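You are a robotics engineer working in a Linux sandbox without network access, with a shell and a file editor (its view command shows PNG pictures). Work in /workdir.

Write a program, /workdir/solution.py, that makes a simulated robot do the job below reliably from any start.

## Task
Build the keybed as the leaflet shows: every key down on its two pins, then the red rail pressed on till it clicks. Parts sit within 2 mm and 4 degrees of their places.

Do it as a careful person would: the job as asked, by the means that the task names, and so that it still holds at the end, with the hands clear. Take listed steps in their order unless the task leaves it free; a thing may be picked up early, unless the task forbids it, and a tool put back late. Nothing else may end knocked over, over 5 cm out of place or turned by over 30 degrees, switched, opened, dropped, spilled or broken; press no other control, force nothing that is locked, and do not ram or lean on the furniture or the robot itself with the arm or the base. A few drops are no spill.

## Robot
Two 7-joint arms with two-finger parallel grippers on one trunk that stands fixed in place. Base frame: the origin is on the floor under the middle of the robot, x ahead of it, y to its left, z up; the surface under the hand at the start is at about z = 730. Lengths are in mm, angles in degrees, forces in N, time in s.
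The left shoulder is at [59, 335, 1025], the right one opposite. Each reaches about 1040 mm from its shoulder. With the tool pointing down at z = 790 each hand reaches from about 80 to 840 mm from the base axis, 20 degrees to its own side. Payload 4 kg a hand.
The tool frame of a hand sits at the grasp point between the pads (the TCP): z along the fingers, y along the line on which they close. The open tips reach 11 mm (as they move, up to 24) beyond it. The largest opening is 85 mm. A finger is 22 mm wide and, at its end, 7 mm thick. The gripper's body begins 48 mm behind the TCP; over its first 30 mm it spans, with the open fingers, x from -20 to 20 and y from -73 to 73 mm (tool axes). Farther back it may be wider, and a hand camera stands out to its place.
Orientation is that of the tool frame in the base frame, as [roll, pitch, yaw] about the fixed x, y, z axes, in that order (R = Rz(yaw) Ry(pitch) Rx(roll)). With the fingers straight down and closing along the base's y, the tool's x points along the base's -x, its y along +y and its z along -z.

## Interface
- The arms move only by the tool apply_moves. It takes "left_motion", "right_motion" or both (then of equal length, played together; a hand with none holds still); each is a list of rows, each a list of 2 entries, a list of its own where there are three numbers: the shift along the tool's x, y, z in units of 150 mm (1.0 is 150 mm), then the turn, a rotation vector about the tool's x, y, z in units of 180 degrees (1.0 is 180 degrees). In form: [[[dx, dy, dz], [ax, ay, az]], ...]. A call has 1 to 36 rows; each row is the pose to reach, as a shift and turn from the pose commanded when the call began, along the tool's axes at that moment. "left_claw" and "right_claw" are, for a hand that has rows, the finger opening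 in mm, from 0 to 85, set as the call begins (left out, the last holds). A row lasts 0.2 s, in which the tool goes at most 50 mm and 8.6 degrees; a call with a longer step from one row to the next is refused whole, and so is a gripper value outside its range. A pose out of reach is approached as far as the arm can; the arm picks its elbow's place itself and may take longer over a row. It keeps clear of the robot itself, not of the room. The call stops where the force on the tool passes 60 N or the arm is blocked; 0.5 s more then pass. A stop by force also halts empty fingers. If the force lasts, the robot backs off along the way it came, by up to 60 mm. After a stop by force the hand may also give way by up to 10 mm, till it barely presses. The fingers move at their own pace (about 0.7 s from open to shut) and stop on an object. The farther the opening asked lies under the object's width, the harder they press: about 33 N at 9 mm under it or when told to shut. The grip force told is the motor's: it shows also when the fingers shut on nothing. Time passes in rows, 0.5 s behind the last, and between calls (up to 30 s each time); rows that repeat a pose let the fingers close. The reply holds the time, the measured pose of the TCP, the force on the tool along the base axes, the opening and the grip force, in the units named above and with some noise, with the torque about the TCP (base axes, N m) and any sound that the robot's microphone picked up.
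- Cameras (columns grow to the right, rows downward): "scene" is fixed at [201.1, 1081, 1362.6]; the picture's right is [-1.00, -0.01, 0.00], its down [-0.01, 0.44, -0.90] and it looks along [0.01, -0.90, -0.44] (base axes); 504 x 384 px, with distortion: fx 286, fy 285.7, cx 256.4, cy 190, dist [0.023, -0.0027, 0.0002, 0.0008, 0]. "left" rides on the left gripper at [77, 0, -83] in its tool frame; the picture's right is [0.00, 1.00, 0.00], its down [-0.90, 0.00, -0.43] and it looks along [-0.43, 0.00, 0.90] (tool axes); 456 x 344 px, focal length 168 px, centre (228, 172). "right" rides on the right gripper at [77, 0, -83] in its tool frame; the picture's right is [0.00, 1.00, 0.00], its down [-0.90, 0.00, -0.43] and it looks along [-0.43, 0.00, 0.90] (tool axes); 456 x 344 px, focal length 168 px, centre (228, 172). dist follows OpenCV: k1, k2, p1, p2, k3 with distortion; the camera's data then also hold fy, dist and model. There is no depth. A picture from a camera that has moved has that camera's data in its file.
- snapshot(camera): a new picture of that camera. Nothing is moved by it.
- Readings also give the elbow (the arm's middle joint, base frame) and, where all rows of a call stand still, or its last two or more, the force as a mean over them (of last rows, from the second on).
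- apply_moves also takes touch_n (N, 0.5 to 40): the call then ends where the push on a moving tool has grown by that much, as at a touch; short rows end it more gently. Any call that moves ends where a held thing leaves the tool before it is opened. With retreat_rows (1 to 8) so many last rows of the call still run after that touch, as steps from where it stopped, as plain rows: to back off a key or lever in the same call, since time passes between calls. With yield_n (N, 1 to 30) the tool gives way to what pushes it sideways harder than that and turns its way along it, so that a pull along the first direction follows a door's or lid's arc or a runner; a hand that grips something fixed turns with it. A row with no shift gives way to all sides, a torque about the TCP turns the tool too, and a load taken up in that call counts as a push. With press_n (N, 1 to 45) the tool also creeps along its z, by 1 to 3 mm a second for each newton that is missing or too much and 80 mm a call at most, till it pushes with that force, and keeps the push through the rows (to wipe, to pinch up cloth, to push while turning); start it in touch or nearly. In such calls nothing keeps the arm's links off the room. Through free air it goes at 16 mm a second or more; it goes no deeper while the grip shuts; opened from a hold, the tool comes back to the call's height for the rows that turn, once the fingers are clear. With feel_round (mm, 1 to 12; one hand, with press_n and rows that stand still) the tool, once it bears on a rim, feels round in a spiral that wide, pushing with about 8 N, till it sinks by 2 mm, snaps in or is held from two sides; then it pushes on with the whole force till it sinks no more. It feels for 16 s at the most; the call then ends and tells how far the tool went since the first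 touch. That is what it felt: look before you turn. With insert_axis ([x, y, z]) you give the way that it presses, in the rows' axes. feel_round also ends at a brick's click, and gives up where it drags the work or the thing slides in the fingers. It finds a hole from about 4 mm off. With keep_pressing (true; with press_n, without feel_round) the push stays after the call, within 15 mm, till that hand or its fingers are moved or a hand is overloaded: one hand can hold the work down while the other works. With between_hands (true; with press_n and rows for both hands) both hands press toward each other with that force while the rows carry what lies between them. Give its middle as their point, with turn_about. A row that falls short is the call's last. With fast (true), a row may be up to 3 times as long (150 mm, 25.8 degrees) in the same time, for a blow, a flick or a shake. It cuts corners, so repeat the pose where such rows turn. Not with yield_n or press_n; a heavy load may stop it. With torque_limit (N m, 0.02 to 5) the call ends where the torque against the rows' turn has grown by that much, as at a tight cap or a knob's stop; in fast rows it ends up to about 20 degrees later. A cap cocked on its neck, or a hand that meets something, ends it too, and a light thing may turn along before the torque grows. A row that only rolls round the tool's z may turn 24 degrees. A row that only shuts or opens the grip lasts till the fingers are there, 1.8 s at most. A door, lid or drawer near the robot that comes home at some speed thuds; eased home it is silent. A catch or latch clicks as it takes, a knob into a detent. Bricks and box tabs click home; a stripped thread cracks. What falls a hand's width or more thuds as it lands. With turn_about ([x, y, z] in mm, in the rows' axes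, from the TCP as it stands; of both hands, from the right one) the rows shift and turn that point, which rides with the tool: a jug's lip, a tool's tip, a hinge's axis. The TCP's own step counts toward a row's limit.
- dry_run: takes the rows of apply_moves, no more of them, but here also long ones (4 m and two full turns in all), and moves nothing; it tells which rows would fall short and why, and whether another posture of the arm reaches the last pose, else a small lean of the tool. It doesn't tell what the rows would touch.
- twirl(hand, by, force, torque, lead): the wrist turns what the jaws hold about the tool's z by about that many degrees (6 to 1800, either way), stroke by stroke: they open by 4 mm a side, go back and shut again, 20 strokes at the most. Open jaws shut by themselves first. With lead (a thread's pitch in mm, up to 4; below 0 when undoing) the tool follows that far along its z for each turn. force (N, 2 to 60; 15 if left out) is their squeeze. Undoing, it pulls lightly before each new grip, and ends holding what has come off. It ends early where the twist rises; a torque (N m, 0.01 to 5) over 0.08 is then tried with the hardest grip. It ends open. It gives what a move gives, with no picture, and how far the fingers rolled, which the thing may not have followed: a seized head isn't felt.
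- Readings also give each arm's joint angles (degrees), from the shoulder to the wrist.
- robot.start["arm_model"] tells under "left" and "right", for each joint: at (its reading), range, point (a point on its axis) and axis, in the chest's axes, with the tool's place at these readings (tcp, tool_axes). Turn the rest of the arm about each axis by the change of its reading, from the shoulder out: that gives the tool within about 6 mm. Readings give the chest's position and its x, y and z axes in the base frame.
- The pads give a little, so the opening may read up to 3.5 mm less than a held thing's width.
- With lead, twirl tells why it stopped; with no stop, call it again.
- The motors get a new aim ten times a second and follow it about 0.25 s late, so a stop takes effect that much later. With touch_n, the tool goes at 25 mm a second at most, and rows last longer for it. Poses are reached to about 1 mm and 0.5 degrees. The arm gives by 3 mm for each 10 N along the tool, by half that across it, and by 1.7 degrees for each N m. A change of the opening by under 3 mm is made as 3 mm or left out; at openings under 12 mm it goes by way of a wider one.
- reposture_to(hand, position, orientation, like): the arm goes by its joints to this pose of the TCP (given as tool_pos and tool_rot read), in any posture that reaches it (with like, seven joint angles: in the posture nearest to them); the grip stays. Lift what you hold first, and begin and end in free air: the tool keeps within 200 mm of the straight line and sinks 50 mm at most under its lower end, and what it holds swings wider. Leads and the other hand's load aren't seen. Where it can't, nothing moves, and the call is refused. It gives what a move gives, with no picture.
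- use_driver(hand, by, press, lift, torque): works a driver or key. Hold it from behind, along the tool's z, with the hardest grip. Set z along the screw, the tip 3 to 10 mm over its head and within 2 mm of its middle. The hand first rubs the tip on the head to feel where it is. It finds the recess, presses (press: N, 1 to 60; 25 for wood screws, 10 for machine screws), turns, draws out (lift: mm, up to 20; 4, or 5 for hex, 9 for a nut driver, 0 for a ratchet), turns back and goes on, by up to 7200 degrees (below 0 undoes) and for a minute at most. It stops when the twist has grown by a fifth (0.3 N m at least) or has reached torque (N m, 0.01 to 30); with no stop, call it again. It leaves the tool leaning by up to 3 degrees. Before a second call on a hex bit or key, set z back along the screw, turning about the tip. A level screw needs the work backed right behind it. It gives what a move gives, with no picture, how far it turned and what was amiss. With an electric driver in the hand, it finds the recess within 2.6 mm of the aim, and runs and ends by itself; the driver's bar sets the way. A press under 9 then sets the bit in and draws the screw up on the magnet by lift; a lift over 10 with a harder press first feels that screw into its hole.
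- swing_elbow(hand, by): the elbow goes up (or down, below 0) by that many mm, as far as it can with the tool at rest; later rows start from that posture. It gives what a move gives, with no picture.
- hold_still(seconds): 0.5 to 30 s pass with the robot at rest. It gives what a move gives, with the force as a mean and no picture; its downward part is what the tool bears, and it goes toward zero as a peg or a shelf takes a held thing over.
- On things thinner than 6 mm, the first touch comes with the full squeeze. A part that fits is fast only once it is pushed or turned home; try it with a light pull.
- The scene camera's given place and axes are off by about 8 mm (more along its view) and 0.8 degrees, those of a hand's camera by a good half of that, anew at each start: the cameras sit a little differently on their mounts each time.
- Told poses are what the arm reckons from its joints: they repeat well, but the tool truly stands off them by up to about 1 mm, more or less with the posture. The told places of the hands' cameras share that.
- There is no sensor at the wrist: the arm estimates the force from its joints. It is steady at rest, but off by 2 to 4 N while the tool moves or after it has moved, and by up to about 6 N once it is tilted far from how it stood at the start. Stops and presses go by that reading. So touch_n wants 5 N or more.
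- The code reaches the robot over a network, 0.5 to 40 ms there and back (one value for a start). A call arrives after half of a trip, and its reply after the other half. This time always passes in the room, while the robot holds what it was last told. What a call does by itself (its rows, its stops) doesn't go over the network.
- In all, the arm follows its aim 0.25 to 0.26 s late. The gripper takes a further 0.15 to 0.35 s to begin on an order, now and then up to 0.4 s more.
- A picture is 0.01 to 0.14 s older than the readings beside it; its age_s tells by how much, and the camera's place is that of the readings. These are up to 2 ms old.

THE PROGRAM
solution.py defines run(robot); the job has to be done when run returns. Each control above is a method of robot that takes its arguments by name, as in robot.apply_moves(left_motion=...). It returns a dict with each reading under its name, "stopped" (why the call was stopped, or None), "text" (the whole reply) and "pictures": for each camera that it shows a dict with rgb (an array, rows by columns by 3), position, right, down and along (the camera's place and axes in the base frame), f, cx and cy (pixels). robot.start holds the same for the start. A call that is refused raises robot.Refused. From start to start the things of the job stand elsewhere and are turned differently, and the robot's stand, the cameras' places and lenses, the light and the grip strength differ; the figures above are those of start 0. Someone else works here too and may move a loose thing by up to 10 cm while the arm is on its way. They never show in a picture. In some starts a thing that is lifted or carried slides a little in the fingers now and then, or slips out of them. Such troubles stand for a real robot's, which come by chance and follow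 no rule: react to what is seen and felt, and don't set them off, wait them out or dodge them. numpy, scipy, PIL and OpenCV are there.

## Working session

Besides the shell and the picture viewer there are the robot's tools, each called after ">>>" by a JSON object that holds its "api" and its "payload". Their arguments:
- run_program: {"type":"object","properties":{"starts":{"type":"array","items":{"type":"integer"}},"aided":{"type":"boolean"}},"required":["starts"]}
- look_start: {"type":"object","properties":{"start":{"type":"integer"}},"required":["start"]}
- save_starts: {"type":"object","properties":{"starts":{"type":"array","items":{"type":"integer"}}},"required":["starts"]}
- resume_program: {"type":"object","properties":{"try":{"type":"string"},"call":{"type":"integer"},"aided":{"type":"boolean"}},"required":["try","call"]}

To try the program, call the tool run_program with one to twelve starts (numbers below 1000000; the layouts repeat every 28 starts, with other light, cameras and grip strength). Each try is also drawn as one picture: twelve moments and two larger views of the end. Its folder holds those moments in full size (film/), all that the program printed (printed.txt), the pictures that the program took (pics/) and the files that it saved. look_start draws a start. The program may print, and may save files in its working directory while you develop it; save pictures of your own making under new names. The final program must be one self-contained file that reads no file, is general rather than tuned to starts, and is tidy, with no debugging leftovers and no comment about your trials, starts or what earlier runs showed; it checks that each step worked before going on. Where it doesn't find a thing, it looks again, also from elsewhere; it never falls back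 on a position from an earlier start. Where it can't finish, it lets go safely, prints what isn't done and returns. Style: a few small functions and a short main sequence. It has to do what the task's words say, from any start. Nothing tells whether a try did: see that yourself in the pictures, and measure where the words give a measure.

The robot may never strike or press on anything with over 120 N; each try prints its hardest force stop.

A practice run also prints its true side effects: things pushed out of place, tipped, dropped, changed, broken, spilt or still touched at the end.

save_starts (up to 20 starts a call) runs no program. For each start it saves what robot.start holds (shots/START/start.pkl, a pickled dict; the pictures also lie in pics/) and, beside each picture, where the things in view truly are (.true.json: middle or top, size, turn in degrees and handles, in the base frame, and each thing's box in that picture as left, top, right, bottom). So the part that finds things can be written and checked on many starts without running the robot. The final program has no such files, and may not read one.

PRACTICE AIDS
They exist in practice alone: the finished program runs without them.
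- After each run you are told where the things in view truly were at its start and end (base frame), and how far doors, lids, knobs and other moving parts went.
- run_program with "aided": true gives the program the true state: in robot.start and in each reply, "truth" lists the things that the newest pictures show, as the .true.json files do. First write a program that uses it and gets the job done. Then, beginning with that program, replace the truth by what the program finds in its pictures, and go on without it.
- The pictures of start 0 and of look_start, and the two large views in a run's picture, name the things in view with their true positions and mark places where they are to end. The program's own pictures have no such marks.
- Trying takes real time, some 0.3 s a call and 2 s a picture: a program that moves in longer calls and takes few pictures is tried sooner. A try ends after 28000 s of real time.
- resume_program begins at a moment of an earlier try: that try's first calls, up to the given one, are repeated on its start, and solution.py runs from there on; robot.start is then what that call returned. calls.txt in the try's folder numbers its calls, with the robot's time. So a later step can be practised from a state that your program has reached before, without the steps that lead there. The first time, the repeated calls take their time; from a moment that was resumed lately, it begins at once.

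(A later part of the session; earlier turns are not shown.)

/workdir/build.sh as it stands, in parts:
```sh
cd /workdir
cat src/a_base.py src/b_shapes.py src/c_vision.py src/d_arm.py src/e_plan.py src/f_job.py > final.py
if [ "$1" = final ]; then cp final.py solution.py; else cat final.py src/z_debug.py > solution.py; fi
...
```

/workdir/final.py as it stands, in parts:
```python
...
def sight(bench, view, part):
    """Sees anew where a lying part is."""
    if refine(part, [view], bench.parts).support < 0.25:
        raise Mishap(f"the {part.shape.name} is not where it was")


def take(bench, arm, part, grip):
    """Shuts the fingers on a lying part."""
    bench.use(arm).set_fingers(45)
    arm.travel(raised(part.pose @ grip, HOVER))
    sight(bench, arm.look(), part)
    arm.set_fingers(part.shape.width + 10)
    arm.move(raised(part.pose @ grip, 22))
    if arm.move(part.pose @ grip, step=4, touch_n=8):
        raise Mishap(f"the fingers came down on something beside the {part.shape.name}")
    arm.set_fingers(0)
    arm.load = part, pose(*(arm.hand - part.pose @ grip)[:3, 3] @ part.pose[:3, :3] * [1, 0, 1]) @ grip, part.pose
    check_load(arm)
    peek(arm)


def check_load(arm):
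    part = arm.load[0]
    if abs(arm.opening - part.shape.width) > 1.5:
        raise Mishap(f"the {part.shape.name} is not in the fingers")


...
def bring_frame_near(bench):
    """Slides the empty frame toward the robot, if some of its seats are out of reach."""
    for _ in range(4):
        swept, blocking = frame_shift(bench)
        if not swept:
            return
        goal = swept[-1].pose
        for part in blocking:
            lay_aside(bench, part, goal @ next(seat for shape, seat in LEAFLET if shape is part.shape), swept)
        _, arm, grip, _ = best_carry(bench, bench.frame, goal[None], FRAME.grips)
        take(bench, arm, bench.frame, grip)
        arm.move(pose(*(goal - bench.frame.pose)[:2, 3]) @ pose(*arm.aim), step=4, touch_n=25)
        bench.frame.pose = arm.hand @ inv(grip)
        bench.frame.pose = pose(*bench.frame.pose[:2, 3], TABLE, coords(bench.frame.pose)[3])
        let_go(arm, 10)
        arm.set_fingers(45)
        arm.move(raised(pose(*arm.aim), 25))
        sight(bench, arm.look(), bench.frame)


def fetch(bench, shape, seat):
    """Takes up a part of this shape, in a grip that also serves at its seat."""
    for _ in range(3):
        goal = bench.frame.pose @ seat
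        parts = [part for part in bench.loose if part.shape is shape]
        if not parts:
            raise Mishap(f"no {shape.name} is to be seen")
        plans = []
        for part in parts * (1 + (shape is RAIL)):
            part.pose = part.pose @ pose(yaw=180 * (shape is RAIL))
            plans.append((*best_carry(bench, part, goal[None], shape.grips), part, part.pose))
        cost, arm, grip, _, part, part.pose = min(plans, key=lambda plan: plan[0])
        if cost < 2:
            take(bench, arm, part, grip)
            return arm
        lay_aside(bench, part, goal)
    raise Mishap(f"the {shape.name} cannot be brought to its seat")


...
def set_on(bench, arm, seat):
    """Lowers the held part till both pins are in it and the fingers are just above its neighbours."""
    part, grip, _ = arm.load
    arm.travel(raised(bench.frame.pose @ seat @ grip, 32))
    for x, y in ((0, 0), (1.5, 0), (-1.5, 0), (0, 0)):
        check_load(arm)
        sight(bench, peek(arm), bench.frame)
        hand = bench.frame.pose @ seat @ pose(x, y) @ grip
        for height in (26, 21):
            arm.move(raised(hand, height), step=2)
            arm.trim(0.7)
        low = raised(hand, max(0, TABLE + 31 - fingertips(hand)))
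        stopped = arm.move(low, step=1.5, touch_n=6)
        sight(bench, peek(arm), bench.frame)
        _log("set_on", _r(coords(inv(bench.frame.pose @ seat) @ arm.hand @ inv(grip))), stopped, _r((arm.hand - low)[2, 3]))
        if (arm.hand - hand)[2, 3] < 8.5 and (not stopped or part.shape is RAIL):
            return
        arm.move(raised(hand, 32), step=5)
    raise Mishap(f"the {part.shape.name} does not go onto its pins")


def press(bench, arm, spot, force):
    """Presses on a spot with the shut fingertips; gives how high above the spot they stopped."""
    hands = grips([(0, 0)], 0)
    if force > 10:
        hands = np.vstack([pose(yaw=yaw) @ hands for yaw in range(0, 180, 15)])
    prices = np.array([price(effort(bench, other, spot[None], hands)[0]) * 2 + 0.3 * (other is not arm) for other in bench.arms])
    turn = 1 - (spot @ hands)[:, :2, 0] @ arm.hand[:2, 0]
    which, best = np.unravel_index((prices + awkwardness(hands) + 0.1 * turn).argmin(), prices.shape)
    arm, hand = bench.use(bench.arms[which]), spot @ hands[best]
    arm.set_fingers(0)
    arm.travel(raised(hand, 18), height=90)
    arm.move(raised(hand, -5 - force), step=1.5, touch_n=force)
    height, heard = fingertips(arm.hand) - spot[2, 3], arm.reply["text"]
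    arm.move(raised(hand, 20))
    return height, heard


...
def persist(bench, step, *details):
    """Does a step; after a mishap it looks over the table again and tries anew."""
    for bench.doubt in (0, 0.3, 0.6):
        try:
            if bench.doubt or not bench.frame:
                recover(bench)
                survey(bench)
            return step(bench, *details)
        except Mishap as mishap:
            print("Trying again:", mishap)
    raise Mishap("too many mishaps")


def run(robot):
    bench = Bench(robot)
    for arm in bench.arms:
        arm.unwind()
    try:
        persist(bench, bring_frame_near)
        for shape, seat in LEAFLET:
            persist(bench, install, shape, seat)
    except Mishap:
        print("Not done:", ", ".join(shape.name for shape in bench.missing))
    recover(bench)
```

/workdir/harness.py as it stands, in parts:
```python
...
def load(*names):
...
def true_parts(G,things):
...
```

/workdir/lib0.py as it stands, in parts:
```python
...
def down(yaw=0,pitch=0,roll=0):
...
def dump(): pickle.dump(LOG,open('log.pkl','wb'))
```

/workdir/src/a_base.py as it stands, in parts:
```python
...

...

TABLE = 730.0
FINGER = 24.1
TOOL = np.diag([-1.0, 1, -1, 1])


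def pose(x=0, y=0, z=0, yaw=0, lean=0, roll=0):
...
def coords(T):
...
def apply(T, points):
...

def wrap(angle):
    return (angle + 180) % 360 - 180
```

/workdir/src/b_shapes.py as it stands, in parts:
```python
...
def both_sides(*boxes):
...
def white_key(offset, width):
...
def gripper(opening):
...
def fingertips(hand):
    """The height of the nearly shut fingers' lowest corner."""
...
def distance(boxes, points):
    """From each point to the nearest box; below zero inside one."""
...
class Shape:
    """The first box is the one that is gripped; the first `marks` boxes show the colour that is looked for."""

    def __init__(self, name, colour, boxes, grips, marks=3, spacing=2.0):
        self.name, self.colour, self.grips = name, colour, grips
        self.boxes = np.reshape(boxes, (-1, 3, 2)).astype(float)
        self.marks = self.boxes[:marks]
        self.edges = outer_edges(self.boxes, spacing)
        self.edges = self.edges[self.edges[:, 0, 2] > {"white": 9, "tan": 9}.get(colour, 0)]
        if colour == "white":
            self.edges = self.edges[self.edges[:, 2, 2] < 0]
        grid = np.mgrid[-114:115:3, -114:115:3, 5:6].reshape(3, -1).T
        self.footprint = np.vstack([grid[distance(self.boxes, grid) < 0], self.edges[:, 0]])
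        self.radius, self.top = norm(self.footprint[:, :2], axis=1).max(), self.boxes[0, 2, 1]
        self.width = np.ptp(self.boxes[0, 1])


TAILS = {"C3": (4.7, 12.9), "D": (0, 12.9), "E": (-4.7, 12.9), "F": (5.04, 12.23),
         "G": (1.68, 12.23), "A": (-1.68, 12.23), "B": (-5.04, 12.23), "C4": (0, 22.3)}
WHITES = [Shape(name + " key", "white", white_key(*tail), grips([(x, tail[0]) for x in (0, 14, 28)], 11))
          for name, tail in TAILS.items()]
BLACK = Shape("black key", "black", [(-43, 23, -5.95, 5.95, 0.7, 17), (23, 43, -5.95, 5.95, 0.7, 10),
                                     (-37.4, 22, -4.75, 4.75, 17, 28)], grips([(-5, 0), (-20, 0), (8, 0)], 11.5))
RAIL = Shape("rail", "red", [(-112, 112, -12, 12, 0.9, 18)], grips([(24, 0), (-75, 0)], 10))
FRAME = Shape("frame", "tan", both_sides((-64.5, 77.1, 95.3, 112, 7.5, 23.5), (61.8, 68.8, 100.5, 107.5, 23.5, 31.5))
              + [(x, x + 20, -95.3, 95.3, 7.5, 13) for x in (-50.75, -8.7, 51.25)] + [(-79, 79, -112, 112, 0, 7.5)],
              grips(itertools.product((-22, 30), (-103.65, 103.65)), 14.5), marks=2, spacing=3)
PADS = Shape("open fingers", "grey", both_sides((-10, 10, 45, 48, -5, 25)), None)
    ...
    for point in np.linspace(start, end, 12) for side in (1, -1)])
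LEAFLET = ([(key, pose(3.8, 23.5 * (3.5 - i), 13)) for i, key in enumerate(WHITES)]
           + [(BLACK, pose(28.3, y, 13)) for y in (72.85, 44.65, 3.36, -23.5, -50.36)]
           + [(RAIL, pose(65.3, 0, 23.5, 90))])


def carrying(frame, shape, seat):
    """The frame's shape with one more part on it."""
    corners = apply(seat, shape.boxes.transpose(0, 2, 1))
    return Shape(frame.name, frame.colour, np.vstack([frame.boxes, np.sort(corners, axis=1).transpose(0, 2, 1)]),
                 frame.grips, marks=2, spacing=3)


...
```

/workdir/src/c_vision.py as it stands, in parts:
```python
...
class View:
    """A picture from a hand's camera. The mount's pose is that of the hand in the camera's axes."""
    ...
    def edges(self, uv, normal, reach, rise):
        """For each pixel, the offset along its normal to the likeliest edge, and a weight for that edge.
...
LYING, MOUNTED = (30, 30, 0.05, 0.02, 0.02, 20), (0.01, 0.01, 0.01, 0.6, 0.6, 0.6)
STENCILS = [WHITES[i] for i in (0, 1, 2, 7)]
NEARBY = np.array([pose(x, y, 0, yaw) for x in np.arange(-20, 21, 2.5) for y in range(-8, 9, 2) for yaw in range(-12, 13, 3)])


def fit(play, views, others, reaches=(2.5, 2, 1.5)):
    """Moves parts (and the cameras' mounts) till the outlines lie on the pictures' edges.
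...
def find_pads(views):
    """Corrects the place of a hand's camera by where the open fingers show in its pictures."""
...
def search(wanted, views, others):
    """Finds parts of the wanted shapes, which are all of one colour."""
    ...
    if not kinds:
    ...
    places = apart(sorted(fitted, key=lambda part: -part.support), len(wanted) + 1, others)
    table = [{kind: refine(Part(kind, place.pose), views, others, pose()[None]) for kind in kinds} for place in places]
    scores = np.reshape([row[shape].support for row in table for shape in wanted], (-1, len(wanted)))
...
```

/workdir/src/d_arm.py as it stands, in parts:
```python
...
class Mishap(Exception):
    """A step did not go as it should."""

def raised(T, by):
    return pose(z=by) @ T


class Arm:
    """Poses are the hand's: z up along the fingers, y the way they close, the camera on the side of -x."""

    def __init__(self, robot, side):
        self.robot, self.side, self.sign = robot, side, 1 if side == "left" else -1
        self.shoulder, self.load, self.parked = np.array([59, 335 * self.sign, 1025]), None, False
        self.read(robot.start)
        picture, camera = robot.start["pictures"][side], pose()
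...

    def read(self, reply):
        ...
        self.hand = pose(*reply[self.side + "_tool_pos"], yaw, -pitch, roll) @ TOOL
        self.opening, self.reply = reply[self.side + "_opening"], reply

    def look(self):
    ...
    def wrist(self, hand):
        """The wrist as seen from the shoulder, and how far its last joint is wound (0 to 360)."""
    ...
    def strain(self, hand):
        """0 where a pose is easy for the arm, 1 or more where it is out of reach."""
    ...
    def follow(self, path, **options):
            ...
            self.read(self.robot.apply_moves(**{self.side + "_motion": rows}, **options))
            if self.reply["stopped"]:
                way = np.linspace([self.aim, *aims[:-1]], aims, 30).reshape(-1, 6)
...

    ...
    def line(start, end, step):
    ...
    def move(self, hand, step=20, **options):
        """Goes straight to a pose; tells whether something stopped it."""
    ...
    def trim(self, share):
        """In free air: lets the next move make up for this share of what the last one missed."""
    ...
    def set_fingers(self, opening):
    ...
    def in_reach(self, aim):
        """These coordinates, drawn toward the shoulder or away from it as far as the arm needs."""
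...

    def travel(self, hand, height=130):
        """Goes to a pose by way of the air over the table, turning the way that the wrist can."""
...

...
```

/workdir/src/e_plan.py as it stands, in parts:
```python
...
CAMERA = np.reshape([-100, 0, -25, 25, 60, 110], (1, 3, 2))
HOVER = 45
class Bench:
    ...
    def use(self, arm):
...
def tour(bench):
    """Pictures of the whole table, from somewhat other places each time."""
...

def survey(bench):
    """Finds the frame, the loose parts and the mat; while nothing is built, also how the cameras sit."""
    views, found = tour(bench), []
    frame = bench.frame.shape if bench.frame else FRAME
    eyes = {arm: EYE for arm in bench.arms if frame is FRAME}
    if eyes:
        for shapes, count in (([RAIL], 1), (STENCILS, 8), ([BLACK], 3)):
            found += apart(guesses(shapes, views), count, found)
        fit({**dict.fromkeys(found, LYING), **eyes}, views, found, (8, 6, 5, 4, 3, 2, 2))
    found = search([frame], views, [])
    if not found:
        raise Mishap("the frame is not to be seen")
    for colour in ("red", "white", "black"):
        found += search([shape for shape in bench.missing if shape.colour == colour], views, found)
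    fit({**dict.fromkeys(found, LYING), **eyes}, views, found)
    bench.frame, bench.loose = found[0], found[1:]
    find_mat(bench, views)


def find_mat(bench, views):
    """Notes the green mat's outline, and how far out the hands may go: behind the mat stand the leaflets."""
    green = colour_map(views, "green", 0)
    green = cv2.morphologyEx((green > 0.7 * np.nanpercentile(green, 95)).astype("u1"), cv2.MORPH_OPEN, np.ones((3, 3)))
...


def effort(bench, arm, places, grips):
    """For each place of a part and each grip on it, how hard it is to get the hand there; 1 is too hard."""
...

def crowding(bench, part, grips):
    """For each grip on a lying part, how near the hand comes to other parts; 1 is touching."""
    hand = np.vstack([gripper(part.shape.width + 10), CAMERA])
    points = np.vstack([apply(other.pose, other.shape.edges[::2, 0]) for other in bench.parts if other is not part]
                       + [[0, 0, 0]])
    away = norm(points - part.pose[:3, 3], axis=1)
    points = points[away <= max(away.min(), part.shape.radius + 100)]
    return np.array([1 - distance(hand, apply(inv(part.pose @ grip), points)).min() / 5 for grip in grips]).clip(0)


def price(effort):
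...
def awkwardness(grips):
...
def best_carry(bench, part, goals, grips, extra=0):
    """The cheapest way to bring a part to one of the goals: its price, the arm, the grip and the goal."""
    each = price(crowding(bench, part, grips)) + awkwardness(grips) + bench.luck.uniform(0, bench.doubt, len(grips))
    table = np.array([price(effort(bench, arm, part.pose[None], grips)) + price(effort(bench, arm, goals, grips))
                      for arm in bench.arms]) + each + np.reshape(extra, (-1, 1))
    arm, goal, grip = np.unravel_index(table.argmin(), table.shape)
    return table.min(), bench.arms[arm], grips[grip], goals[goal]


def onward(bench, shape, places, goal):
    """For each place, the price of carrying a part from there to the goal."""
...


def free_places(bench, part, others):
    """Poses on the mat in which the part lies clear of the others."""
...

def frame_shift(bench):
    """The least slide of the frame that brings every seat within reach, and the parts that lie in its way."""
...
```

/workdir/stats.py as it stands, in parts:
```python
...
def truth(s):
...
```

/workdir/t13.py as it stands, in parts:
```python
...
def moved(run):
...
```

```bash
cd /workdir; grep -h "refine view.*black" runs/012_start{10,7,5}/log.txt | sed 's/ at .* support/ s/' | cut -c1-100; grep -A30 "black key moved.*0.38$" runs/012_start10/log.txt | grep -v follow | cut -c1-150 | head -5
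```

```text
[216]   refine view 52 black key moved [0.5, -0.1, -0.0, 0.0, -0.0, 0.0] s 0.55
[237]   refine view 56 black key moved [-0.2, 0.1, -0.0, 0.5, 0.0, 0.0] s 0.59
[257]   refine view 60 black key moved [0.1, 4.6, -0.0, 4.0, -0.0, 0.0] s 0.38
[278]   refine view 64 black key moved [-0.1, 0.5, 0.0, -1.2, 0.0, 0.0] s 0.57
[298]   refine view 68 black key moved [0.1, -0.2, -0.0, -0.6, 0.0, 0.0] s 0.55
[295]   refine view 76 black key moved [0.4, 0.2, -0.0, -0.2, -0.0, -0.0] s 0.54
[317]   refine view 80 black key moved [0.4, 0.2, -0.0, -0.3, -0.0, -0.0] s 0.57
[339]   refine view 84 black key moved [0.2, -0.1, -0.0, -0.3, -0.0, -0.0] s 0.54
[362]   refine view 88 black key moved [1.0, -0.2, 0.0, 0.9, -0.0, 0.0] s 0.48
[385]   refine view 92 black key moved [0.1, 0.3, -0.0, -0.5, -0.0, -0.0] s 0.32
[332]   refine view 88 black key moved [0.5, -0.2, -0.0, -0.3, -0.0, 0.0] s 0.51
[387]   refine view 110 black key moved [-0.9, -0.1, -0.0, -0.5, -0.0, -0.0] s 0.43
[408]   refine view 114 black key moved [-0.9, 1.0, -0.0, -1.3, -0.0, 0.0] s 0.4
[440]   refine view 122 black key moved [0.6, -0.8, -0.0, -0.3, -0.0, 0.0] s 0.48
[495]   refine view 144 black key moved [-0.1, 0.3, -0.0, 0.2, -0.0, -0.0] s 0.44
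[517]   refine view 148 black key moved [0.9, 0.1, -0.0, -0.2, -0.0, 0.0] s 0.51
[572]   refine view 170 black key moved [-0.3, 0.1, 0.0, 0.8, 0.0, -0.0] s 0.5
[595]   refine view 174 black key moved [0.2, -0.3, -0.0, -0.7, -0.0, -0.0] s 0.61
[609]   refine view 176 black key moved [0.3, -0.6, 0.0, 0.3, -0.0, 0.0] s 0.46
[257]   refine view 60 black key moved [0.1, 4.6, -0.0, 4.0, -0.0, 0.0] at [441.9, -368.1, 730.0, -179.8, 0.0, 0.0] support 0.38
[264]   refine view 62 frame moved [-0.1, 0.1, 0.0, 0.1, 0.0, -0.0] at [688.7, -105.6, 729.7, -179.7, 0.0, 0.0] support 0.54
[268]   refine view 63 frame moved [0.3, -0.3, 0.1, -0.1, 0.0, 0.0] at [688.4, -105.3, 729.8, -179.8, 0.0, 0.0] support 0.49
[268] set_on [0.2, -0.1, 5.6, 0.1, 0.4, -0.0] False -0.2
[274] press -0.1 0s
```

```bash
cd /workdir; python dbg.py 012_start10 3 "(140,320,110,290)" 60 -60; cp v/a.png v/b.png; python dbg.py 012_start7 3 "(140,320,110,290)" 92 -92; python -c "
import cv2,numpy as np
a=cv2.imread('v/b.png');b=cv2.imread('v/a.png');cv2.imwrite('v/a.png',cv2.resize(np.vstack([a,b]),None,fx=.8,fy=.8,interpolation=cv2.INTER_AREA))"
```

```text
(no output)
```

View /workdir/v/a.png

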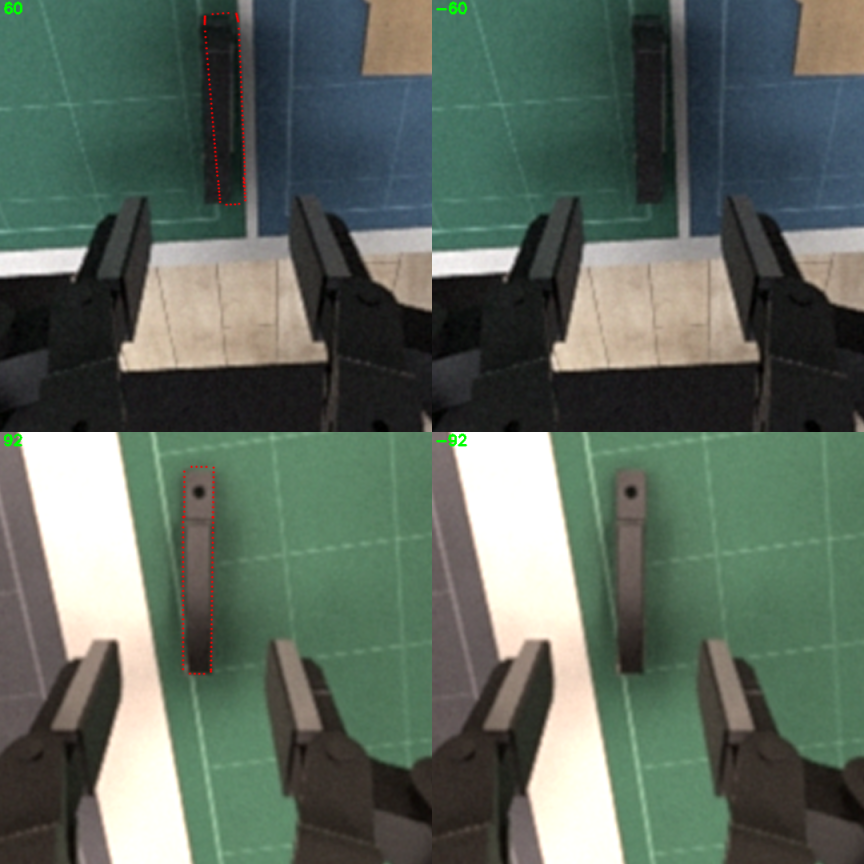

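```bash
cd /workdir; python - <<'E'
import re
def sub(f,a,b,n=1):
    s=open(f).read();assert s.count(a)>=1,(f,a);open(f,'w').write(s.replace(a,b) if n==0 else s.replace(a,b,n))
f='src/b_shapes.py'
sub(f,'''    """The first box is the one that is gripped; the first `marks` boxes show the colour that is looked for."""

    def __init__(self, name, colour, boxes, grips, marks=3, spacing=2.0):
        self.name, self.colour, self.grips = name, colour, grips
''','''    """The first box is the one that is gripped; the first `marks` boxes show the colour that is looked for.

    The part is let go at the height `release` over its seat."""

    def __init__(self, name, colour, boxes, grips, release=0.0, marks=3, spacing=2.0):
        self.name, self.colour, self.grips, self.release = name, colour, grips, release
        self.upright, self.turn = self, pose()
''')
sub(f,'''WHITES = [Shape(name + " key", "white", white_key(*tail), grips([(x, tail[0]) for x in (0, 14, 28)], 11))
          for name, tail in TAILS.items()]
BLACK = Shape("black key", "black", [(-43, 23, -5.95, 5.95, 0.7, 17), (23, 43, -5.95, 5.95, 0.7, 10),
                                     (-37.4, 22, -4.75, 4.75, 17, 28)], grips([(-5, 0), (-20, 0), (8, 0)], 11.5))
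RAIL = Shape("rail", "red", [(-112, 112, -12, 12, 0.9, 18)], grips([(24, 0), (-75, 0)], 10))
FRAME = Shape("frame", "tan", both_sides((-64.5, 77.1, 95.3, 112, 7.5, 23.5), (61.8, 68.8, 100.5, 107.5, 23.5, 31.5))
''','''WHITES = [Shape(name + " key", "white", white_key(*tail),
                grips([(x, tail[0]) for x in (0, 14, 28)], 11.2 if name in ("F", "C4") else 7), release=6.5)
          for name, tail in TAILS.items()]
BLACK = Shape("black key", "black", [(-37.4, 22, -4.75, 4.75, 17, 28), (-43, 23, -5.95, 5.95, 0.7, 17),
                                     (23, 43, -5.95, 5.95, 0.7, 10)], grips([(-5, 0), (-20, 0), (10, 0)], 18.2), release=2)
RAIL = Shape("rail", "red", [(-112, 112, -12, 12, 0.9, 18)], grips([(24, 0), (-75, 0)], 8), release=2)
FRAME = Shape("frame", "tan", both_sides((-64.5, 77.1, 95.3, 112, 7.5, 23.5), (60.5, 67.5, 100.5, 107.5, 23.5, 31.5))
''')
sub(f,'pose(3.8, 23.5','pose(3.2, 23.5');sub(f,'pose(28.3, y','pose(27.7, y');sub(f,'pose(65.3, 0','pose(64, 0')
s=open(f).read();i=s.index('def carrying')
s=s[:i]+'''def moved_boxes(T, boxes):
    return np.sort(apply(T, boxes.transpose(0, 2, 1)), axis=1).transpose(0, 2, 1)


def carrying(frame, shape, seat):
    """The frame's shape with one more part on it."""
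    return Shape(frame.name, frame.colour, np.vstack([frame.boxes, moved_boxes(seat, shape.boxes)]), frame.grips,
                 marks=2, spacing=3)


@functools.cache
def toppled(shape, roll):
    """A shape as it lies when it has rolled over by this angle."""
    if roll == 0:
        return shape
    turn = pose(roll=roll)
    turn[2, 3] = -moved_boxes(turn, shape.boxes)[:, 2].min()
    boxes, ends = moved_boxes(turn, shape.boxes), (shape.boxes[0, 0] + [11, -11]).clip(-30, 30)
    across = boxes[(boxes[:, 0, 0] < 0) & (boxes[:, 0, 1] > 0), 1]
    rolled = Shape(shape.name, shape.colour, boxes, grips([(x, (across.min() + across.max()) / 2) for x in ends], 3))
    rolled.upright, rolled.turn, rolled.width = shape, turn, np.ptp(across)
    return rolled


class Part:
    """support tells how well the last pictures bore out its pose; 0 when it was not seen since it was moved."""

    def __init__(self, shape, place):
        self.shape, self.pose, self.support = shape, place, 0

    @property
    def on_table(self):
        return abs(self.pose[2, 3] - TABLE) < 2 and self.pose[2, 2] > 0.999

    @property
    def ready(self):
        return self.on_table and self.shape is self.shape.upright
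'''
open(f,'w').write(s)
sub('src/a_base.py','''def wrap(angle)''','''def raised(T, by):
    return pose(z=by) @ T


def level(T):
    return pose(*T[:2, 3], TABLE, coords(T)[3])


def wrap(angle)''')
f='src/d_arm.py'
sub(f,'''def raised(T, by):
    return pose(z=by) @ T


''','')
sub(f,'''        self.opening, self.reply = reply[self.side + "_opening"], reply
''','''        self.opening, self.stopped = reply[self.side + "_opening"], bool(reply.get("stopped"))
        self.clicks += "click" in reply.get("text", "").partition("heard")[2]
''')
sub(f,'''        self.shoulder, self.load, self.parked = np.array([59, 335 * self.sign, 1025]), None, False
''','''        self.shoulder, self.rest = np.array([59, 335 * self.sign, 1025]), pose(330, 480 * self.sign, 980, 90 * self.sign)
        self.load, self.parked, self.clicks = None, False, 0
''')
sub(f,'if self.reply["stopped"]:','if self.stopped:')
s=open(f).read();i=s.index('    def travel(')
s=s[:i]+'''    def travel(self, hand, height=130, step=35):
        """Goes to a pose by way of the air over the table, turning the way that the wrist can."""
        goal, (wrist, wound) = coords(hand), self.wrist(hand)
        goal[3] = np.degrees(np.arctan2(wrist[1], wrist[0])) + self.sign * (wound - 15)
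        up, over = self.aim.copy(), goal.copy()
        up[2], over[2] = max(up[2], TABLE + height), max(over[2], TABLE + height)
        path = self.line(self.aim, up, 0.8 * step) + self.line(up, over, step) + self.line(over, goal, 0.7 * step)
        if self.follow([self.in_reach(aim) for aim in path] + [goal]) or self.trim(0.5) > 6:
            raise Mishap(f"the {self.side} arm was stopped on its way")

    def unwind(self):
        """Goes by the joints to the resting place, with the elbow up and the wrist in the middle of its turn."""
        yaw, pitch, roll = coords(self.rest @ TOOL)[3:] * [1, -1, 1]
        try:
            self.read(self.robot.reposture_to(hand=self.side, position=self.rest[:3, 3].tolist(),
                                              orientation=[roll, pitch, yaw], like=[-36, 35, -15, 85, 10, 60, 118]))
            self.aim = coords(self.hand)
        except self.robot.Refused:
            self.trim(1)

    def park(self):
        if not self.parked:
            try:
                self.travel(self.rest)
            except Mishap:
                self.move(raised(pose(*self.aim), 60))
                self.unwind()
        self.parked = True
'''
open(f,'w').write(s)

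f='src/c_vision.py'
sub(f,'''NEARBY = np.array([pose(x, y, 0, yaw) for x in np.arange(-20, 21, 2.5) for y in range(-8, 9, 2) for yaw in range(-12, 13, 3)])
''','''NEARBY = np.array([pose(x, y, 0, yaw) for x in np.arange(-20, 21, 2.5) for y in range(-8, 9, 2) for yaw in range(-12, 13, 3)])
IN_PLACE = pose()[None]
''')
sub(f,'views, others, pose()[None]) for kind','views, others, IN_PLACE) for kind')
s=open(f).read()
s+='''

def calibrate(views):
    """Finds how the cameras sit on the hands: by the open fingers, then by the empty frame and the bright parts."""
    mounts, found = dict.fromkeys((view.mount for view in views), MOUNTED), []
    for mount in mounts:
        find_pads([view for view in views if view.mount is mount])
    for wanted in ([FRAME], [RAIL], WHITES):
        found += search(wanted, views, found)
        fit({**dict.fromkeys(found, LYING), **mounts}, views, found, (4, 3, 2, 2))
    fit({**dict.fromkeys(found, LYING), **mounts}, views, found)
'''
open(f,'w').write(s)

f='src/e_plan.py'
s=open(f).read();i=s.index('def survey(');j=s.index('def find_mat')
s=s[:i]+'''def survey(bench):
    """Finds the frame, the mat and the loose parts."""
    views = tour(bench)
    if not bench.frame:
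        calibrate(views)
    if not bench.frame or refine(bench.frame, views, []).support < 0.4:
        frames = search([bench.frame.shape if bench.frame else FRAME], views, [])
        if not frames:
            raise Mishap("the frame is not to be seen")
        bench.frame = frames[0]
    before = bench.loose
    bench.loose = [part for part in before if part.on_table and refine(part, views, [bench.frame]).support > 0.35]
    for colour in ("red", "white", "black"):
        wanted = [shape for shape in bench.missing if shape.colour == colour]
        for part in bench.loose:
            if part.shape.colour == colour:
                wanted.remove(part.shape.upright)
        bench.loose += [part for part in search(wanted, views, bench.parts) if part.support > 0.3]
    find_mat(bench, views)


'''+s[j:]
s=s.replace('''def crowding(bench, part, grips):
    """For each grip on a lying part, how near the hand comes to other parts; 1 is touching."""
    hand = np.vstack([gripper(part.shape.width + 10), CAMERA])
    points = np.vstack([apply(other.pose, other.shape.edges[::2, 0]) for other in bench.parts if other is not part]
                       + [[0, 0, 0]])
    away = norm(points - part.pose[:3, 3], axis=1)
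    points = points[away <= max(away.min(), part.shape.radius + 100)]
    return np.array([1 - distance(hand, apply(inv(part.pose @ grip), points)).min() / 5 for grip in grips]).clip(0)
''','''def crowding(bench, part, hands):
    """For each pose of the hand on a part, how near it comes to the other parts; 1 is touching."""
    boxes = np.vstack([gripper(part.shape.width + 10), CAMERA])
    points = np.vstack([apply(other.pose, other.shape.edges[::2, 0]) for other in bench.parts if other is not part]
                       + [[0, 0, 0]])
    near = cKDTree(points).query_ball_point(hands[:, :3, 3], 150)
    return np.array([1 - distance(boxes, apply(inv(hand), points[some + [-1]])).min() / 5
                     for hand, some in zip(hands, near)]).clip(0)
''')
s=s.replace("each = price(crowding(bench, part, grips)) + awkwardness(grips) + bench.luck.uniform(0, bench.doubt, len(grips))",
"hands = part.pose @ grips\n    each = price(crowding(bench, part, hands)) + awkwardness(hands) + bench.luck.uniform(0, bench.doubt, len(grips))")
s=s.replace("""The cheapest way to bring a part to one of the goals: its price, the arm, the grip and the goal.""","""The cheapest way to bring a part to one of the goals: its price, the arm and the grip.""")
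s=s.replace('''    arm, goal, grip = np.unravel_index(table.argmin(), table.shape)
    return table.min(), bench.arms[arm], grips[grip], goals[goal]''','''    arm, _, grip = np.unravel_index(table.argmin(), table.shape)
    return table.min(), bench.arms[arm], grips[grip]''')
i=s.index('def onward(');j=s.index('def frame_shift')
s=s[:i]+'''def free_places(bench, part, ghosts):
    """Poses on the mat in which a part lies clear, and the price of going by way of each to its seat.

    The ghosts are places through which the frame is still to slide."""
    others, shape = [other for other in bench.parts + ghosts if other is not part], part.shape.upright
    taken = cKDTree(np.vstack([apply(other.pose, other.shape.footprint)[:, :2] for other in others]))
    spots = [(x, y) for x in range(340, 800, 25) for y in range(-500, 501, 25)
             if cv2.pointPolygonTest(bench.mat, (x, y), True) > 40]
    places = np.array([pose(x, y, TABLE, yaw) for x, y in spots for yaw in range(0, 360, 20)])
    points = part.shape.footprint[::9, :2] @ places[:, :2, :2].transpose(0, 2, 1) + places[:, None, :2, 3]
    places = places[taken.query(points, distance_upper_bound=20)[0].min(1) > 16]
    places = bench.luck.permutation(places)[:600]
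    if not len(places):
        raise Mishap("the mat has no free place")
    goal = ([bench.frame] + ghosts)[-1].pose @ next(seat for kind, seat in LEAFLET if kind is shape)
    onward = np.min([price(effort(bench, arm, places, shape.grips)) + price(effort(bench, arm, goal[None], shape.grips))
                     + awkwardness(shape.grips) for arm in bench.arms], axis=(0, 2))
    return places, onward + norm((places - part.pose)[:, :2, 3], axis=1) / 1000


'''+s[j:]
open(f,'w').write(s)
E
cat > src/f_job.py <<'E'


# ---------------------------------------------------------------- handling

def sight(bench, view, part):
    """Sees anew where a lying part is."""
    if part.on_table:
        part.pose = level(part.pose)
        moves = NEARBY if part is bench.frame or not part.support else IN_PLACE
        if refine(part, [view], bench.parts, moves).support < 0.22:
            raise Mishap(f"the {part.shape.name} is not where it was")


def take(bench, arm, part, grip):
    """Shuts the fingers on a lying part."""
    bench.use(arm).set_fingers(45)
    arm.travel(raised(part.pose @ grip, HOVER))
    sight(bench, arm.look(), part)
    arm.set_fingers(part.shape.width + 10)
    arm.move(raised(part.pose @ grip, 28))
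    if arm.move(part.pose @ grip, step=4, touch_n=8):
        raise Mishap(f"the fingers came down on something at the {part.shape.name}")
    arm.set_fingers(0)
    arm.load = part, pose(*np.where([1, 0, 1, 0, 1, 0], coords(inv(part.pose) @ arm.hand), coords(grip)))
    check_load(arm)


def check_load(arm):
    part = arm.load[0]
    if not -1.5 < arm.opening - part.shape.width < 3:
        raise Mishap(f"the {part.shape.name} is not in the fingers")


def carry(bench, arm, place):
    """Carries the held part gently and no higher than need be: over the keys, or over what stands round the mat."""
    part, grip = arm.load
    ends, (_, low), (far, high) = np.array([arm.hand, place @ grip]), bench.mat.min(0)[0], bench.mat.max(0)[0]
    room = np.min([far - ends[:, 0, 3], high + 50 - ends[:, 1, 3], ends[:, 1, 3] - low + 50])
    arm.travel(place @ grip, grip[2, 3] + (58 if room > part.shape.radius + abs(grip[0, 3]) else 95), step=16)
    check_load(arm)


def let_go(arm, room):
    arm.set_fingers(arm.opening + room)
    arm.load = None
    arm.move(raised(pose(*arm.aim), 28), step=8)


def put_down(bench, arm, ghosts=()):
    """Lays the held part on a free place, from which it can be carried to its seat."""
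    part, grip = arm.load
    places, prices = free_places(bench, part, list(ghosts))
    prices += price(effort(bench, arm, places, grip[None])[:, 0])
    best = prices.argsort()[:60]
    place = places[best[np.argmin(prices[best] + price(crowding(bench, part, places[best] @ grip)))]]
    carry(bench, arm, raised(place, 30))
    arm.move(raised(place @ grip, -1), step=3, touch_n=6)
    part.pose, part.support = place, 0
    let_go(arm, 10)


def hand_over(bench, giver):
    """Passes a toppled part to the other hand, which holds it a quarter turn nearer to upright."""
    (part, _), taker = giver.load, next(arm for arm in bench.arms if arm is not giver)
    shape = toppled(part.shape.upright, 90 * (part.shape.turn[2, 2] < -0.5))
    change = part.shape.turn @ inv(shape.turn)
    meeting = pose(480, 0, TABLE + 85, 90 + 90 * giver.sign * change[1, 2], roll=45 * change[1, 2])
    carry(bench, giver, meeting)
    grip = shape.grips[np.argmin(9 * awkwardness(shape.grips) + taker.strain(meeting @ change @ shape.grips)
                                 - shape.grips[:, 0, 3] / 10)]
    taker.set_fingers(shape.width + 16)
    taker.travel(meeting @ change @ grip @ pose(z=60))
    check_load(giver)
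    if taker.move(meeting @ change @ grip, step=5, touch_n=8):
        taker.move(meeting @ change @ grip @ pose(z=60))
        raise Mishap(f"the {shape.name} cannot be passed to the other hand")
    taker.set_fingers(0)
    giver.set_fingers(giver.opening + 14)
    part.shape, giver.load, taker.load = shape, None, (part, grip)
    giver.move(pose(*giver.aim) @ pose(z=60))
    check_load(taker)
    return bench.use(taker)


def lay_aside(bench, part, ghosts=()):
    """Moves a part to a free place; a toppled one is turned on the way."""
    places, prices = free_places(bench, part, list(ghosts))
    grips, fallen = part.shape.grips, part.shape is not part.shape.upright
    if fallen:
        grips = grips[grips[:, 0, 3] < 0]
    else:
        grips = np.vstack([grips @ pose(z=-FINGER) @ pose(roll=roll) @ pose(z=FINGER) for roll in (0, 7, -7, 14, -14)])
    _, arm, grip = best_carry(bench, part, places, grips, prices)
    take(bench, arm, part, grip)
    put_down(bench, hand_over(bench, arm) if fallen else arm, ghosts)


def bring_frame_near(bench):
    """Slides the empty frame toward the robot, if some of its seats are out of reach."""
    for _ in range(4):
        swept, blocking = frame_shift(bench)
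        if not swept:
            return
        for part in blocking:
            lay_aside(bench, part, swept)
        _, arm, grip = best_carry(bench, bench.frame, swept[-1].pose[None], FRAME.grips)
        take(bench, arm, bench.frame, grip)
        arm.move(pose(*(swept[-1].pose - bench.frame.pose)[:2, 3]) @ pose(*arm.aim), step=4, touch_n=25)
        bench.frame.pose = level(arm.hand @ inv(grip))
        let_go(arm, 10)
        arm.set_fingers(45)
        arm.move(raised(pose(*arm.aim), 20))
        sight(bench, arm.look(), bench.frame)


def fetch(bench, shape, seat):
    """Takes up a part of this shape, in a grip that also serves at its seat."""
    for part in bench.loose:
        while not part.ready:
            lay_aside(bench, part)
    for _ in range(3):
        parts, plans = [part for part in bench.loose if part.shape is shape], []
        if len(parts) < bench.missing.count(shape):
            raise Mishap(f"a {shape.name} is not to be seen")
        for part in parts * (1 + (shape is RAIL)):
            part.pose = part.pose @ pose(yaw=180 * (shape is RAIL))
            plans.append((*best_carry(bench, part, (bench.frame.pose @ seat)[None], shape.grips), part, part.pose))
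        cost, arm, grip, part, part.pose = min(plans, key=lambda plan: plan[0])
        if cost < 2:
            take(bench, arm, part, grip)
            return arm
        lay_aside(bench, part)
    raise Mishap(f"the {shape.name} cannot be brought to its seat")


def set_on(bench, arm, seat):
    """Lowers the held part till both pins are well in it, and lets it go."""
    part, grip = arm.load
    carry(bench, arm, raised(bench.frame.pose @ seat, 35))
    for shift in (0, 0, -1.3, 1.3):
        sight(bench, arm.look(), bench.frame)
        hand = bench.frame.pose @ seat @ pose(shift) @ grip
        for height in (26, 21):
            check_load(arm)
            if not arm.move(raised(hand, height), step=2, touch_n=8):
                arm.trim(0.7)
        arm.move(raised(hand, part.shape.release), step=1.5, touch_n=6)
        check_load(arm)
        if (arm.hand - hand)[2, 3] < 8.5:
            part.pose, part.support = bench.frame.pose @ seat, 0
            let_go(arm, 5)
            return part
        arm.move(raised(hand, 35), step=5)
    raise Mishap(f"the {part.shape.name} does not go onto its pins")


def press(bench, arm, spot, force):
    """Presses on a spot with the shut fingertips; gives how high above the spot they stopped."""
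    hands = grips([(0, 0)], 0)
    if force > 20:
        hands = np.vstack([pose(yaw=yaw) @ hands for yaw in range(0, 180, 15)])
    prices = np.array([price(effort(bench, other, spot[None], hands)[0]) * 2 + 0.3 * (other is not arm) for other in bench.arms])
    turn = 1 - (spot @ hands)[:, :2, 0] @ arm.hand[:2, 0]
    which, best = np.unravel_index((prices + awkwardness(hands) + 0.1 * turn).argmin(), prices.shape)
    arm, hand = bench.use(bench.arms[which]), spot @ hands[best]
    arm.set_fingers(0)
    arm.travel(raised(hand, 20), height=85)
    arm.move(raised(hand, -7), step=1.5, touch_n=6)
    if force > 6 and fingertips(arm.hand) > spot[2, 3] - 4:
        arm.follow([arm.aim] * 12, press_n=force)
    height = fingertips(arm.hand) - spot[2, 3]
    arm.move(raised(pose(*arm.aim), 30))
    arm.trim(1)
    return height


def press_home(bench, arm, part):
    """Presses a key down on its pins, or the rail till it has clicked on, and checks that it is down."""
    boxes, rail = part.shape.boxes, part.shape is RAIL
    for force in (32, 45) if rail else (6, 15):
        heights = [press(bench, arm, part.pose @ pose(x, boxes[0, 1].mean(), boxes[:, 2].max()), force)
                   for x in ((0, 85, -85) if rail else (0,))][-2:]
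        if -3 < min(heights) and max(heights) < 1.2:
            return
    part.pose = raised(part.pose, np.mean(heights))
    raise Mishap(f"the {part.shape.name} is not down in its place")


def install(bench, shape, seat):
    arm = fetch(bench, shape, seat)
    part = set_on(bench, arm, seat)
    press_home(bench, arm, part)
    bench.loose.remove(part)
    bench.missing.remove(shape)
    bench.frame.shape = carrying(bench.frame.shape, shape, seat)


def clear_hands(bench):
    """Lays down what is held, notes where something was lost, and parks the arms."""
    for arm in sorted(bench.arms, key=lambda arm: arm.load is not None):
        if arm.load:
            part, grip = arm.load
            if part is not bench.frame:
                part.pose = arm.hand @ inv(grip)
            if arm.opening > 5 and part is not bench.frame:
                put_down(bench, arm)
            else:
                let_go(arm, 12)
        arm.park()


def persist(bench, step, *details):
    """Does a step; after a mishap it looks over the table again and tries anew."""
    for attempt in range(7):
        try:
            bench.doubt = 0.1 * attempt
            if attempt or not bench.frame:
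                clear_hands(bench)
                survey(bench)
            return step(bench, *details)
        except Mishap as mishap:
            print("Trying again:", mishap)
    raise Mishap("too many mishaps")


def run(robot):
    bench = Bench(robot)
    for arm in bench.arms:
        arm.unwind()
    try:
        persist(bench, bring_frame_near)
        for shape, seat in LEAFLET:
            persist(bench, install, shape, seat)
    except Mishap:
        print("Not done:", ", ".join(shape.name for shape in bench.missing))
    clear_hands(bench)
E
cat > src/z_debug.py <<'E'


# ======== DEBUG
import pickle, time, sys, traceback
LOG = []
CALLS = [0]
BENCH = []
def _log(*a):
    with open("log.txt", "a") as f:
        print(f"[{CALLS[0]}]", *a, file=f)
def _r(x, n=1):
    return np.round(np.asarray(x, float), n).tolist()
def _state(b):
    return dict(frame=b.frame and (len(b.frame.shape.boxes), b.frame.pose), missing=[s.name for s in b.missing], mat=b.mat, wall=b.wall,
                loose=[(p.shape.name, round(coords(p.shape.turn)[5]), p.pose, p.support) for p in b.loose], mounts={a.side: a.mount.pose for a in b.arms})
def look(self):
    reply = self.robot.snapshot(camera=self.side)
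    pic = reply["pictures"][self.side]
    v = View(pic, self.mount, self.hand, self.opening)
    v.n = len(LOG)
    LOG.append(dict(side=self.side, hand=self.hand, eye=inv(self.mount.pose), opening=self.opening, pic=pic, truth=reply.get("truth"), call=CALLS[0], fits=[]))
    return v
Arm.look = look
_read = Arm.read
def read(self, reply):
    self.reply = reply
    _read(self, reply)
Arm.read = read
_follow = Arm.follow
def follow(self, path, **o):
    r = _follow(self, path, **o)
    e = coords(inv(pose(*path[-1])) @ self.hand)
    _log("  follow", self.side, _r(path[-1]), o, "err", _r(e), "stop", (self.reply["stopped"] or "")[11:60], "F", self.reply[self.side + "_contact_force"], "open", self.opening, self.reply[self.side + "_joint angles"] if abs(e).max() > 2 and not self.reply["stopped"] else "")
    return r
Arm.follow = follow
_refine = refine
def refine(part, views, others, *a, **k):
    before = part.pose
    r = _refine(part, views, others, *a, **k)
    if len(views) == 1 and hasattr(views[0], "n"):
        LOG[views[0].n]["fits"].append(dict(name=part.shape.name, boxes=part.shape.boxes, before=before, pose=part.pose, support=part.support))
        _log("  refine view", views[0].n, part.shape.name, "moved", _r(coords(inv(before) @ part.pose)), "at", _r(coords(part.pose)), "support", _r(part.support, 2))
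    return r
def _wrap(name, before=None, after=None):
    f = globals()[name]
    def g(*a, **k):
        t = time.process_time()
        if before:
            _log(name, before(a))
        r = f(*a, **k)
        if after:
            _log(name, after(a, r), f"{time.process_time() - t:.0f}s")
        return r
    globals()[name] = g
_survey = survey
def survey(b):
    n, st = len(LOG), _state(b)
    try:
        _survey(b)
    finally:
        if len(LOG) > n:
            LOG[n].update(before=st, after=_state(b), count=len(LOG) - n)
        pickle.dump(LOG, open("log.pkl", "wb"))
_wrap("survey", lambda a: len(LOG), lambda a, r: "wall %.0f " % a[0].wall + " ".join(f"{p.shape.name[:2]}{_r(coords(p.pose)[[0, 1, 3]] if p.ready or p is a[0].frame else np.r_[coords(p.pose), coords(p.shape.turn)[5]], 0)}{p.support:.2f}" for p in a[0].parts))
_wrap("take", lambda a: f"{a[1].side} {a[2].shape.name} at {_r(coords(a[2].pose))} grip {_r(coords(a[3]))}")
_wrap("install", lambda a: a[1].name)
_wrap("lay_aside", lambda a: a[1].shape.name)
_wrap("put_down", lambda a: a[1].side)
_wrap("hand_over", lambda a: a[1].side)
_wrap("press", None, lambda a, r: f"{a[3]} N height {r:.1f}")
_wrap("frame_shift", None, lambda a, r: (_r(coords(r[0][-1].pose)) if r[0] else None, [p.shape.name for p in r[1]]))
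_set_on = set_on
def set_on(bench, arm, seat):
    move, (part, grip) = arm.move, arm.load
    def spy(hand, **k):
        r = move(hand, **k)
        if k.get("step") == 1.5:
            _log("set_on", _r(coords(inv(bench.frame.pose @ seat) @ arm.hand @ inv(grip))), r)
        return r
    arm.move = spy
    try:
        return _set_on(bench, arm, seat)
    finally:
        del arm.move
_init = Mishap.__init__
def _mi(self, *a):
    _init(self, *a)
    _log("MISHAP", *a)
Mishap.__init__ = _mi
class _Robot:
    def __init__(self, robot):
        self._r = robot
    def __getattr__(self, n):
        v = getattr(self._r, n)
        if n in ("apply_moves", "snapshot", "reposture_to", "hold_still", "swing_elbow", "dry_run"):
            def g(**k):
                CALLS[0] += 1
                r = v(**k)
                snd = [l for l in r["text"].split("\n") if "heard" in l or "click" in l or "thud" in l]
                if snd:
                    _log("SOUND", snd, r.get("heard"))
                if "press_n" in k:
                    _log("PRESSED", r["time_s"], r["text"].split("\n")[-1][:300])
                return r
            return g
        return v
_Bench = Bench
def Bench(robot):
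    BENCH.append(_Bench(robot))
    return BENCH[0]
_run = run
def run(robot):
    try:
        _run(_Robot(robot))
    except Exception:
        _log(traceback.format_exc())
        print(traceback.format_exc()[-400:])
    try:
        a = BENCH[0].arms[0]
        if BENCH[0].frame:
            a.travel(pose(*(BENCH[0].frame.pose[:2, 3] - [60, 0]), 900, 0, 10)); a.look(); a.park()
    except Exception:
        pass
    pickle.dump(LOG, open("log.pkl", "wb"))
E
sh build.sh; cat > t24.py <<'E'
from dbg import *
class Rob: pass
def bench_of(s):
    r=Rob();r.start=pickle.load(open(f'shots/{s}/start.pkl','rb'))
    b=Bench(r);P=true_parts(G,truth(s));b.frame=[p for p in P if p.shape is FRAME][0];b.loose=[p for p in P if p.shape is not FRAME]
    V=[View(r.start['pictures'][a.side],a.mount,a.hand,85) for a in b.arms]
    find_mat(b,V+V)
    return b
if __name__=='__main__':
  for s in range(int(sys.argv[1]),28,2):
    b=bench_of(s);t=time.time();sw,bl=frame_shift(b)
    if sw: b.frame.pose=sw[-1].pose
    C=[]
    for sh,seat in LEAFLET:
        ps=[p for p in b.loose if p.shape is sh]
        c,p=min(((best_carry(b,Part(sh,p.pose) if 0 else p,(b.frame.pose@seat)[None],sh.grips)[0],p) for p in ps),key=lambda x:x[0])
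        if c>=2:
            pl,pr=free_places(b,p,[]);g=np.vstack([sh.grips@pose(z=-FINGER)@pose(roll=r)@pose(z=FINGER) for r in (0,7,-7,14,-14)])
            C.append((sh.name[:2],round(float(best_carry(b,p,pl,g,pr)[0]),1)))
        b.loose.remove(p);b.frame.shape=carrying(b.frame.shape,sh,seat)
    print(s,bool(sw),len(bl),C,f'{time.time()-t:.0f}s',flush=True)
E
python t24.py 0 > a0.txt 2>&1 & python t24.py 1 > a1.txt 2>&1; wait; cat a0.txt a1.txt
```

```text
0 False 0 [('bl', 0.1)] 3s
2 False 0 [('bl', 0.1), ('bl', 0.1)] 3s
4 False 0 [] 2s
6 False 0 [('bl', 0.2), ('bl', 0.1)] 3s
8 False 0 [('C4', 0.3), ('ra', 0.5)] 3s
10 False 0 [] 2s
12 False 0 [('bl', 0.1)] 3s
14 False 0 [] 2s
16 False 0 [('bl', 0.8)] 3s
18 True 0 [('B ', 0.8), ('bl', 0.1), ('ra', 1.0)] 4s
20 False 0 [('bl', 0.1)] 3s
22 True 2 [('bl', 0.2)] 3s
24 True 0 [('ra', 0.8)] 3s
26 False 0 [] 2s
1 False 0 [('bl', 0.1)] 3s
3 False 0 [('ra', 0.9)] 2s
5 True 1 [('A ', 0.4), ('bl', 0.1)] 3s
7 False 0 [('C4', 0.3), ('ra', 1.3)] 3s
9 True 1 [('C4', 0.2), ('bl', 0.2)] 3s
11 False 0 [('ra', 1.1)] 2s
13 False 0 [('bl', 0.3), ('ra', 0.7)] 3s
15 False 0 [('D ', 0.1), ('bl', 0.1), ('bl', 0.2)] 4s
17 False 0 [] 2s
19 False 0 [('bl', 0.1), ('bl', 1.1), ('ra', 0.4)] 4s
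21 False 0 [('bl', 1.5), ('ra', 0.9)] 3s
23 False 0 [('bl', 0.1)] 3s
25 False 0 [] 2s
27 True 3 [('C3', 1.7), ('G ', 12.8), ('B ', 12.1), ('bl', 0.5), ('bl', 0.7)] 5s
```

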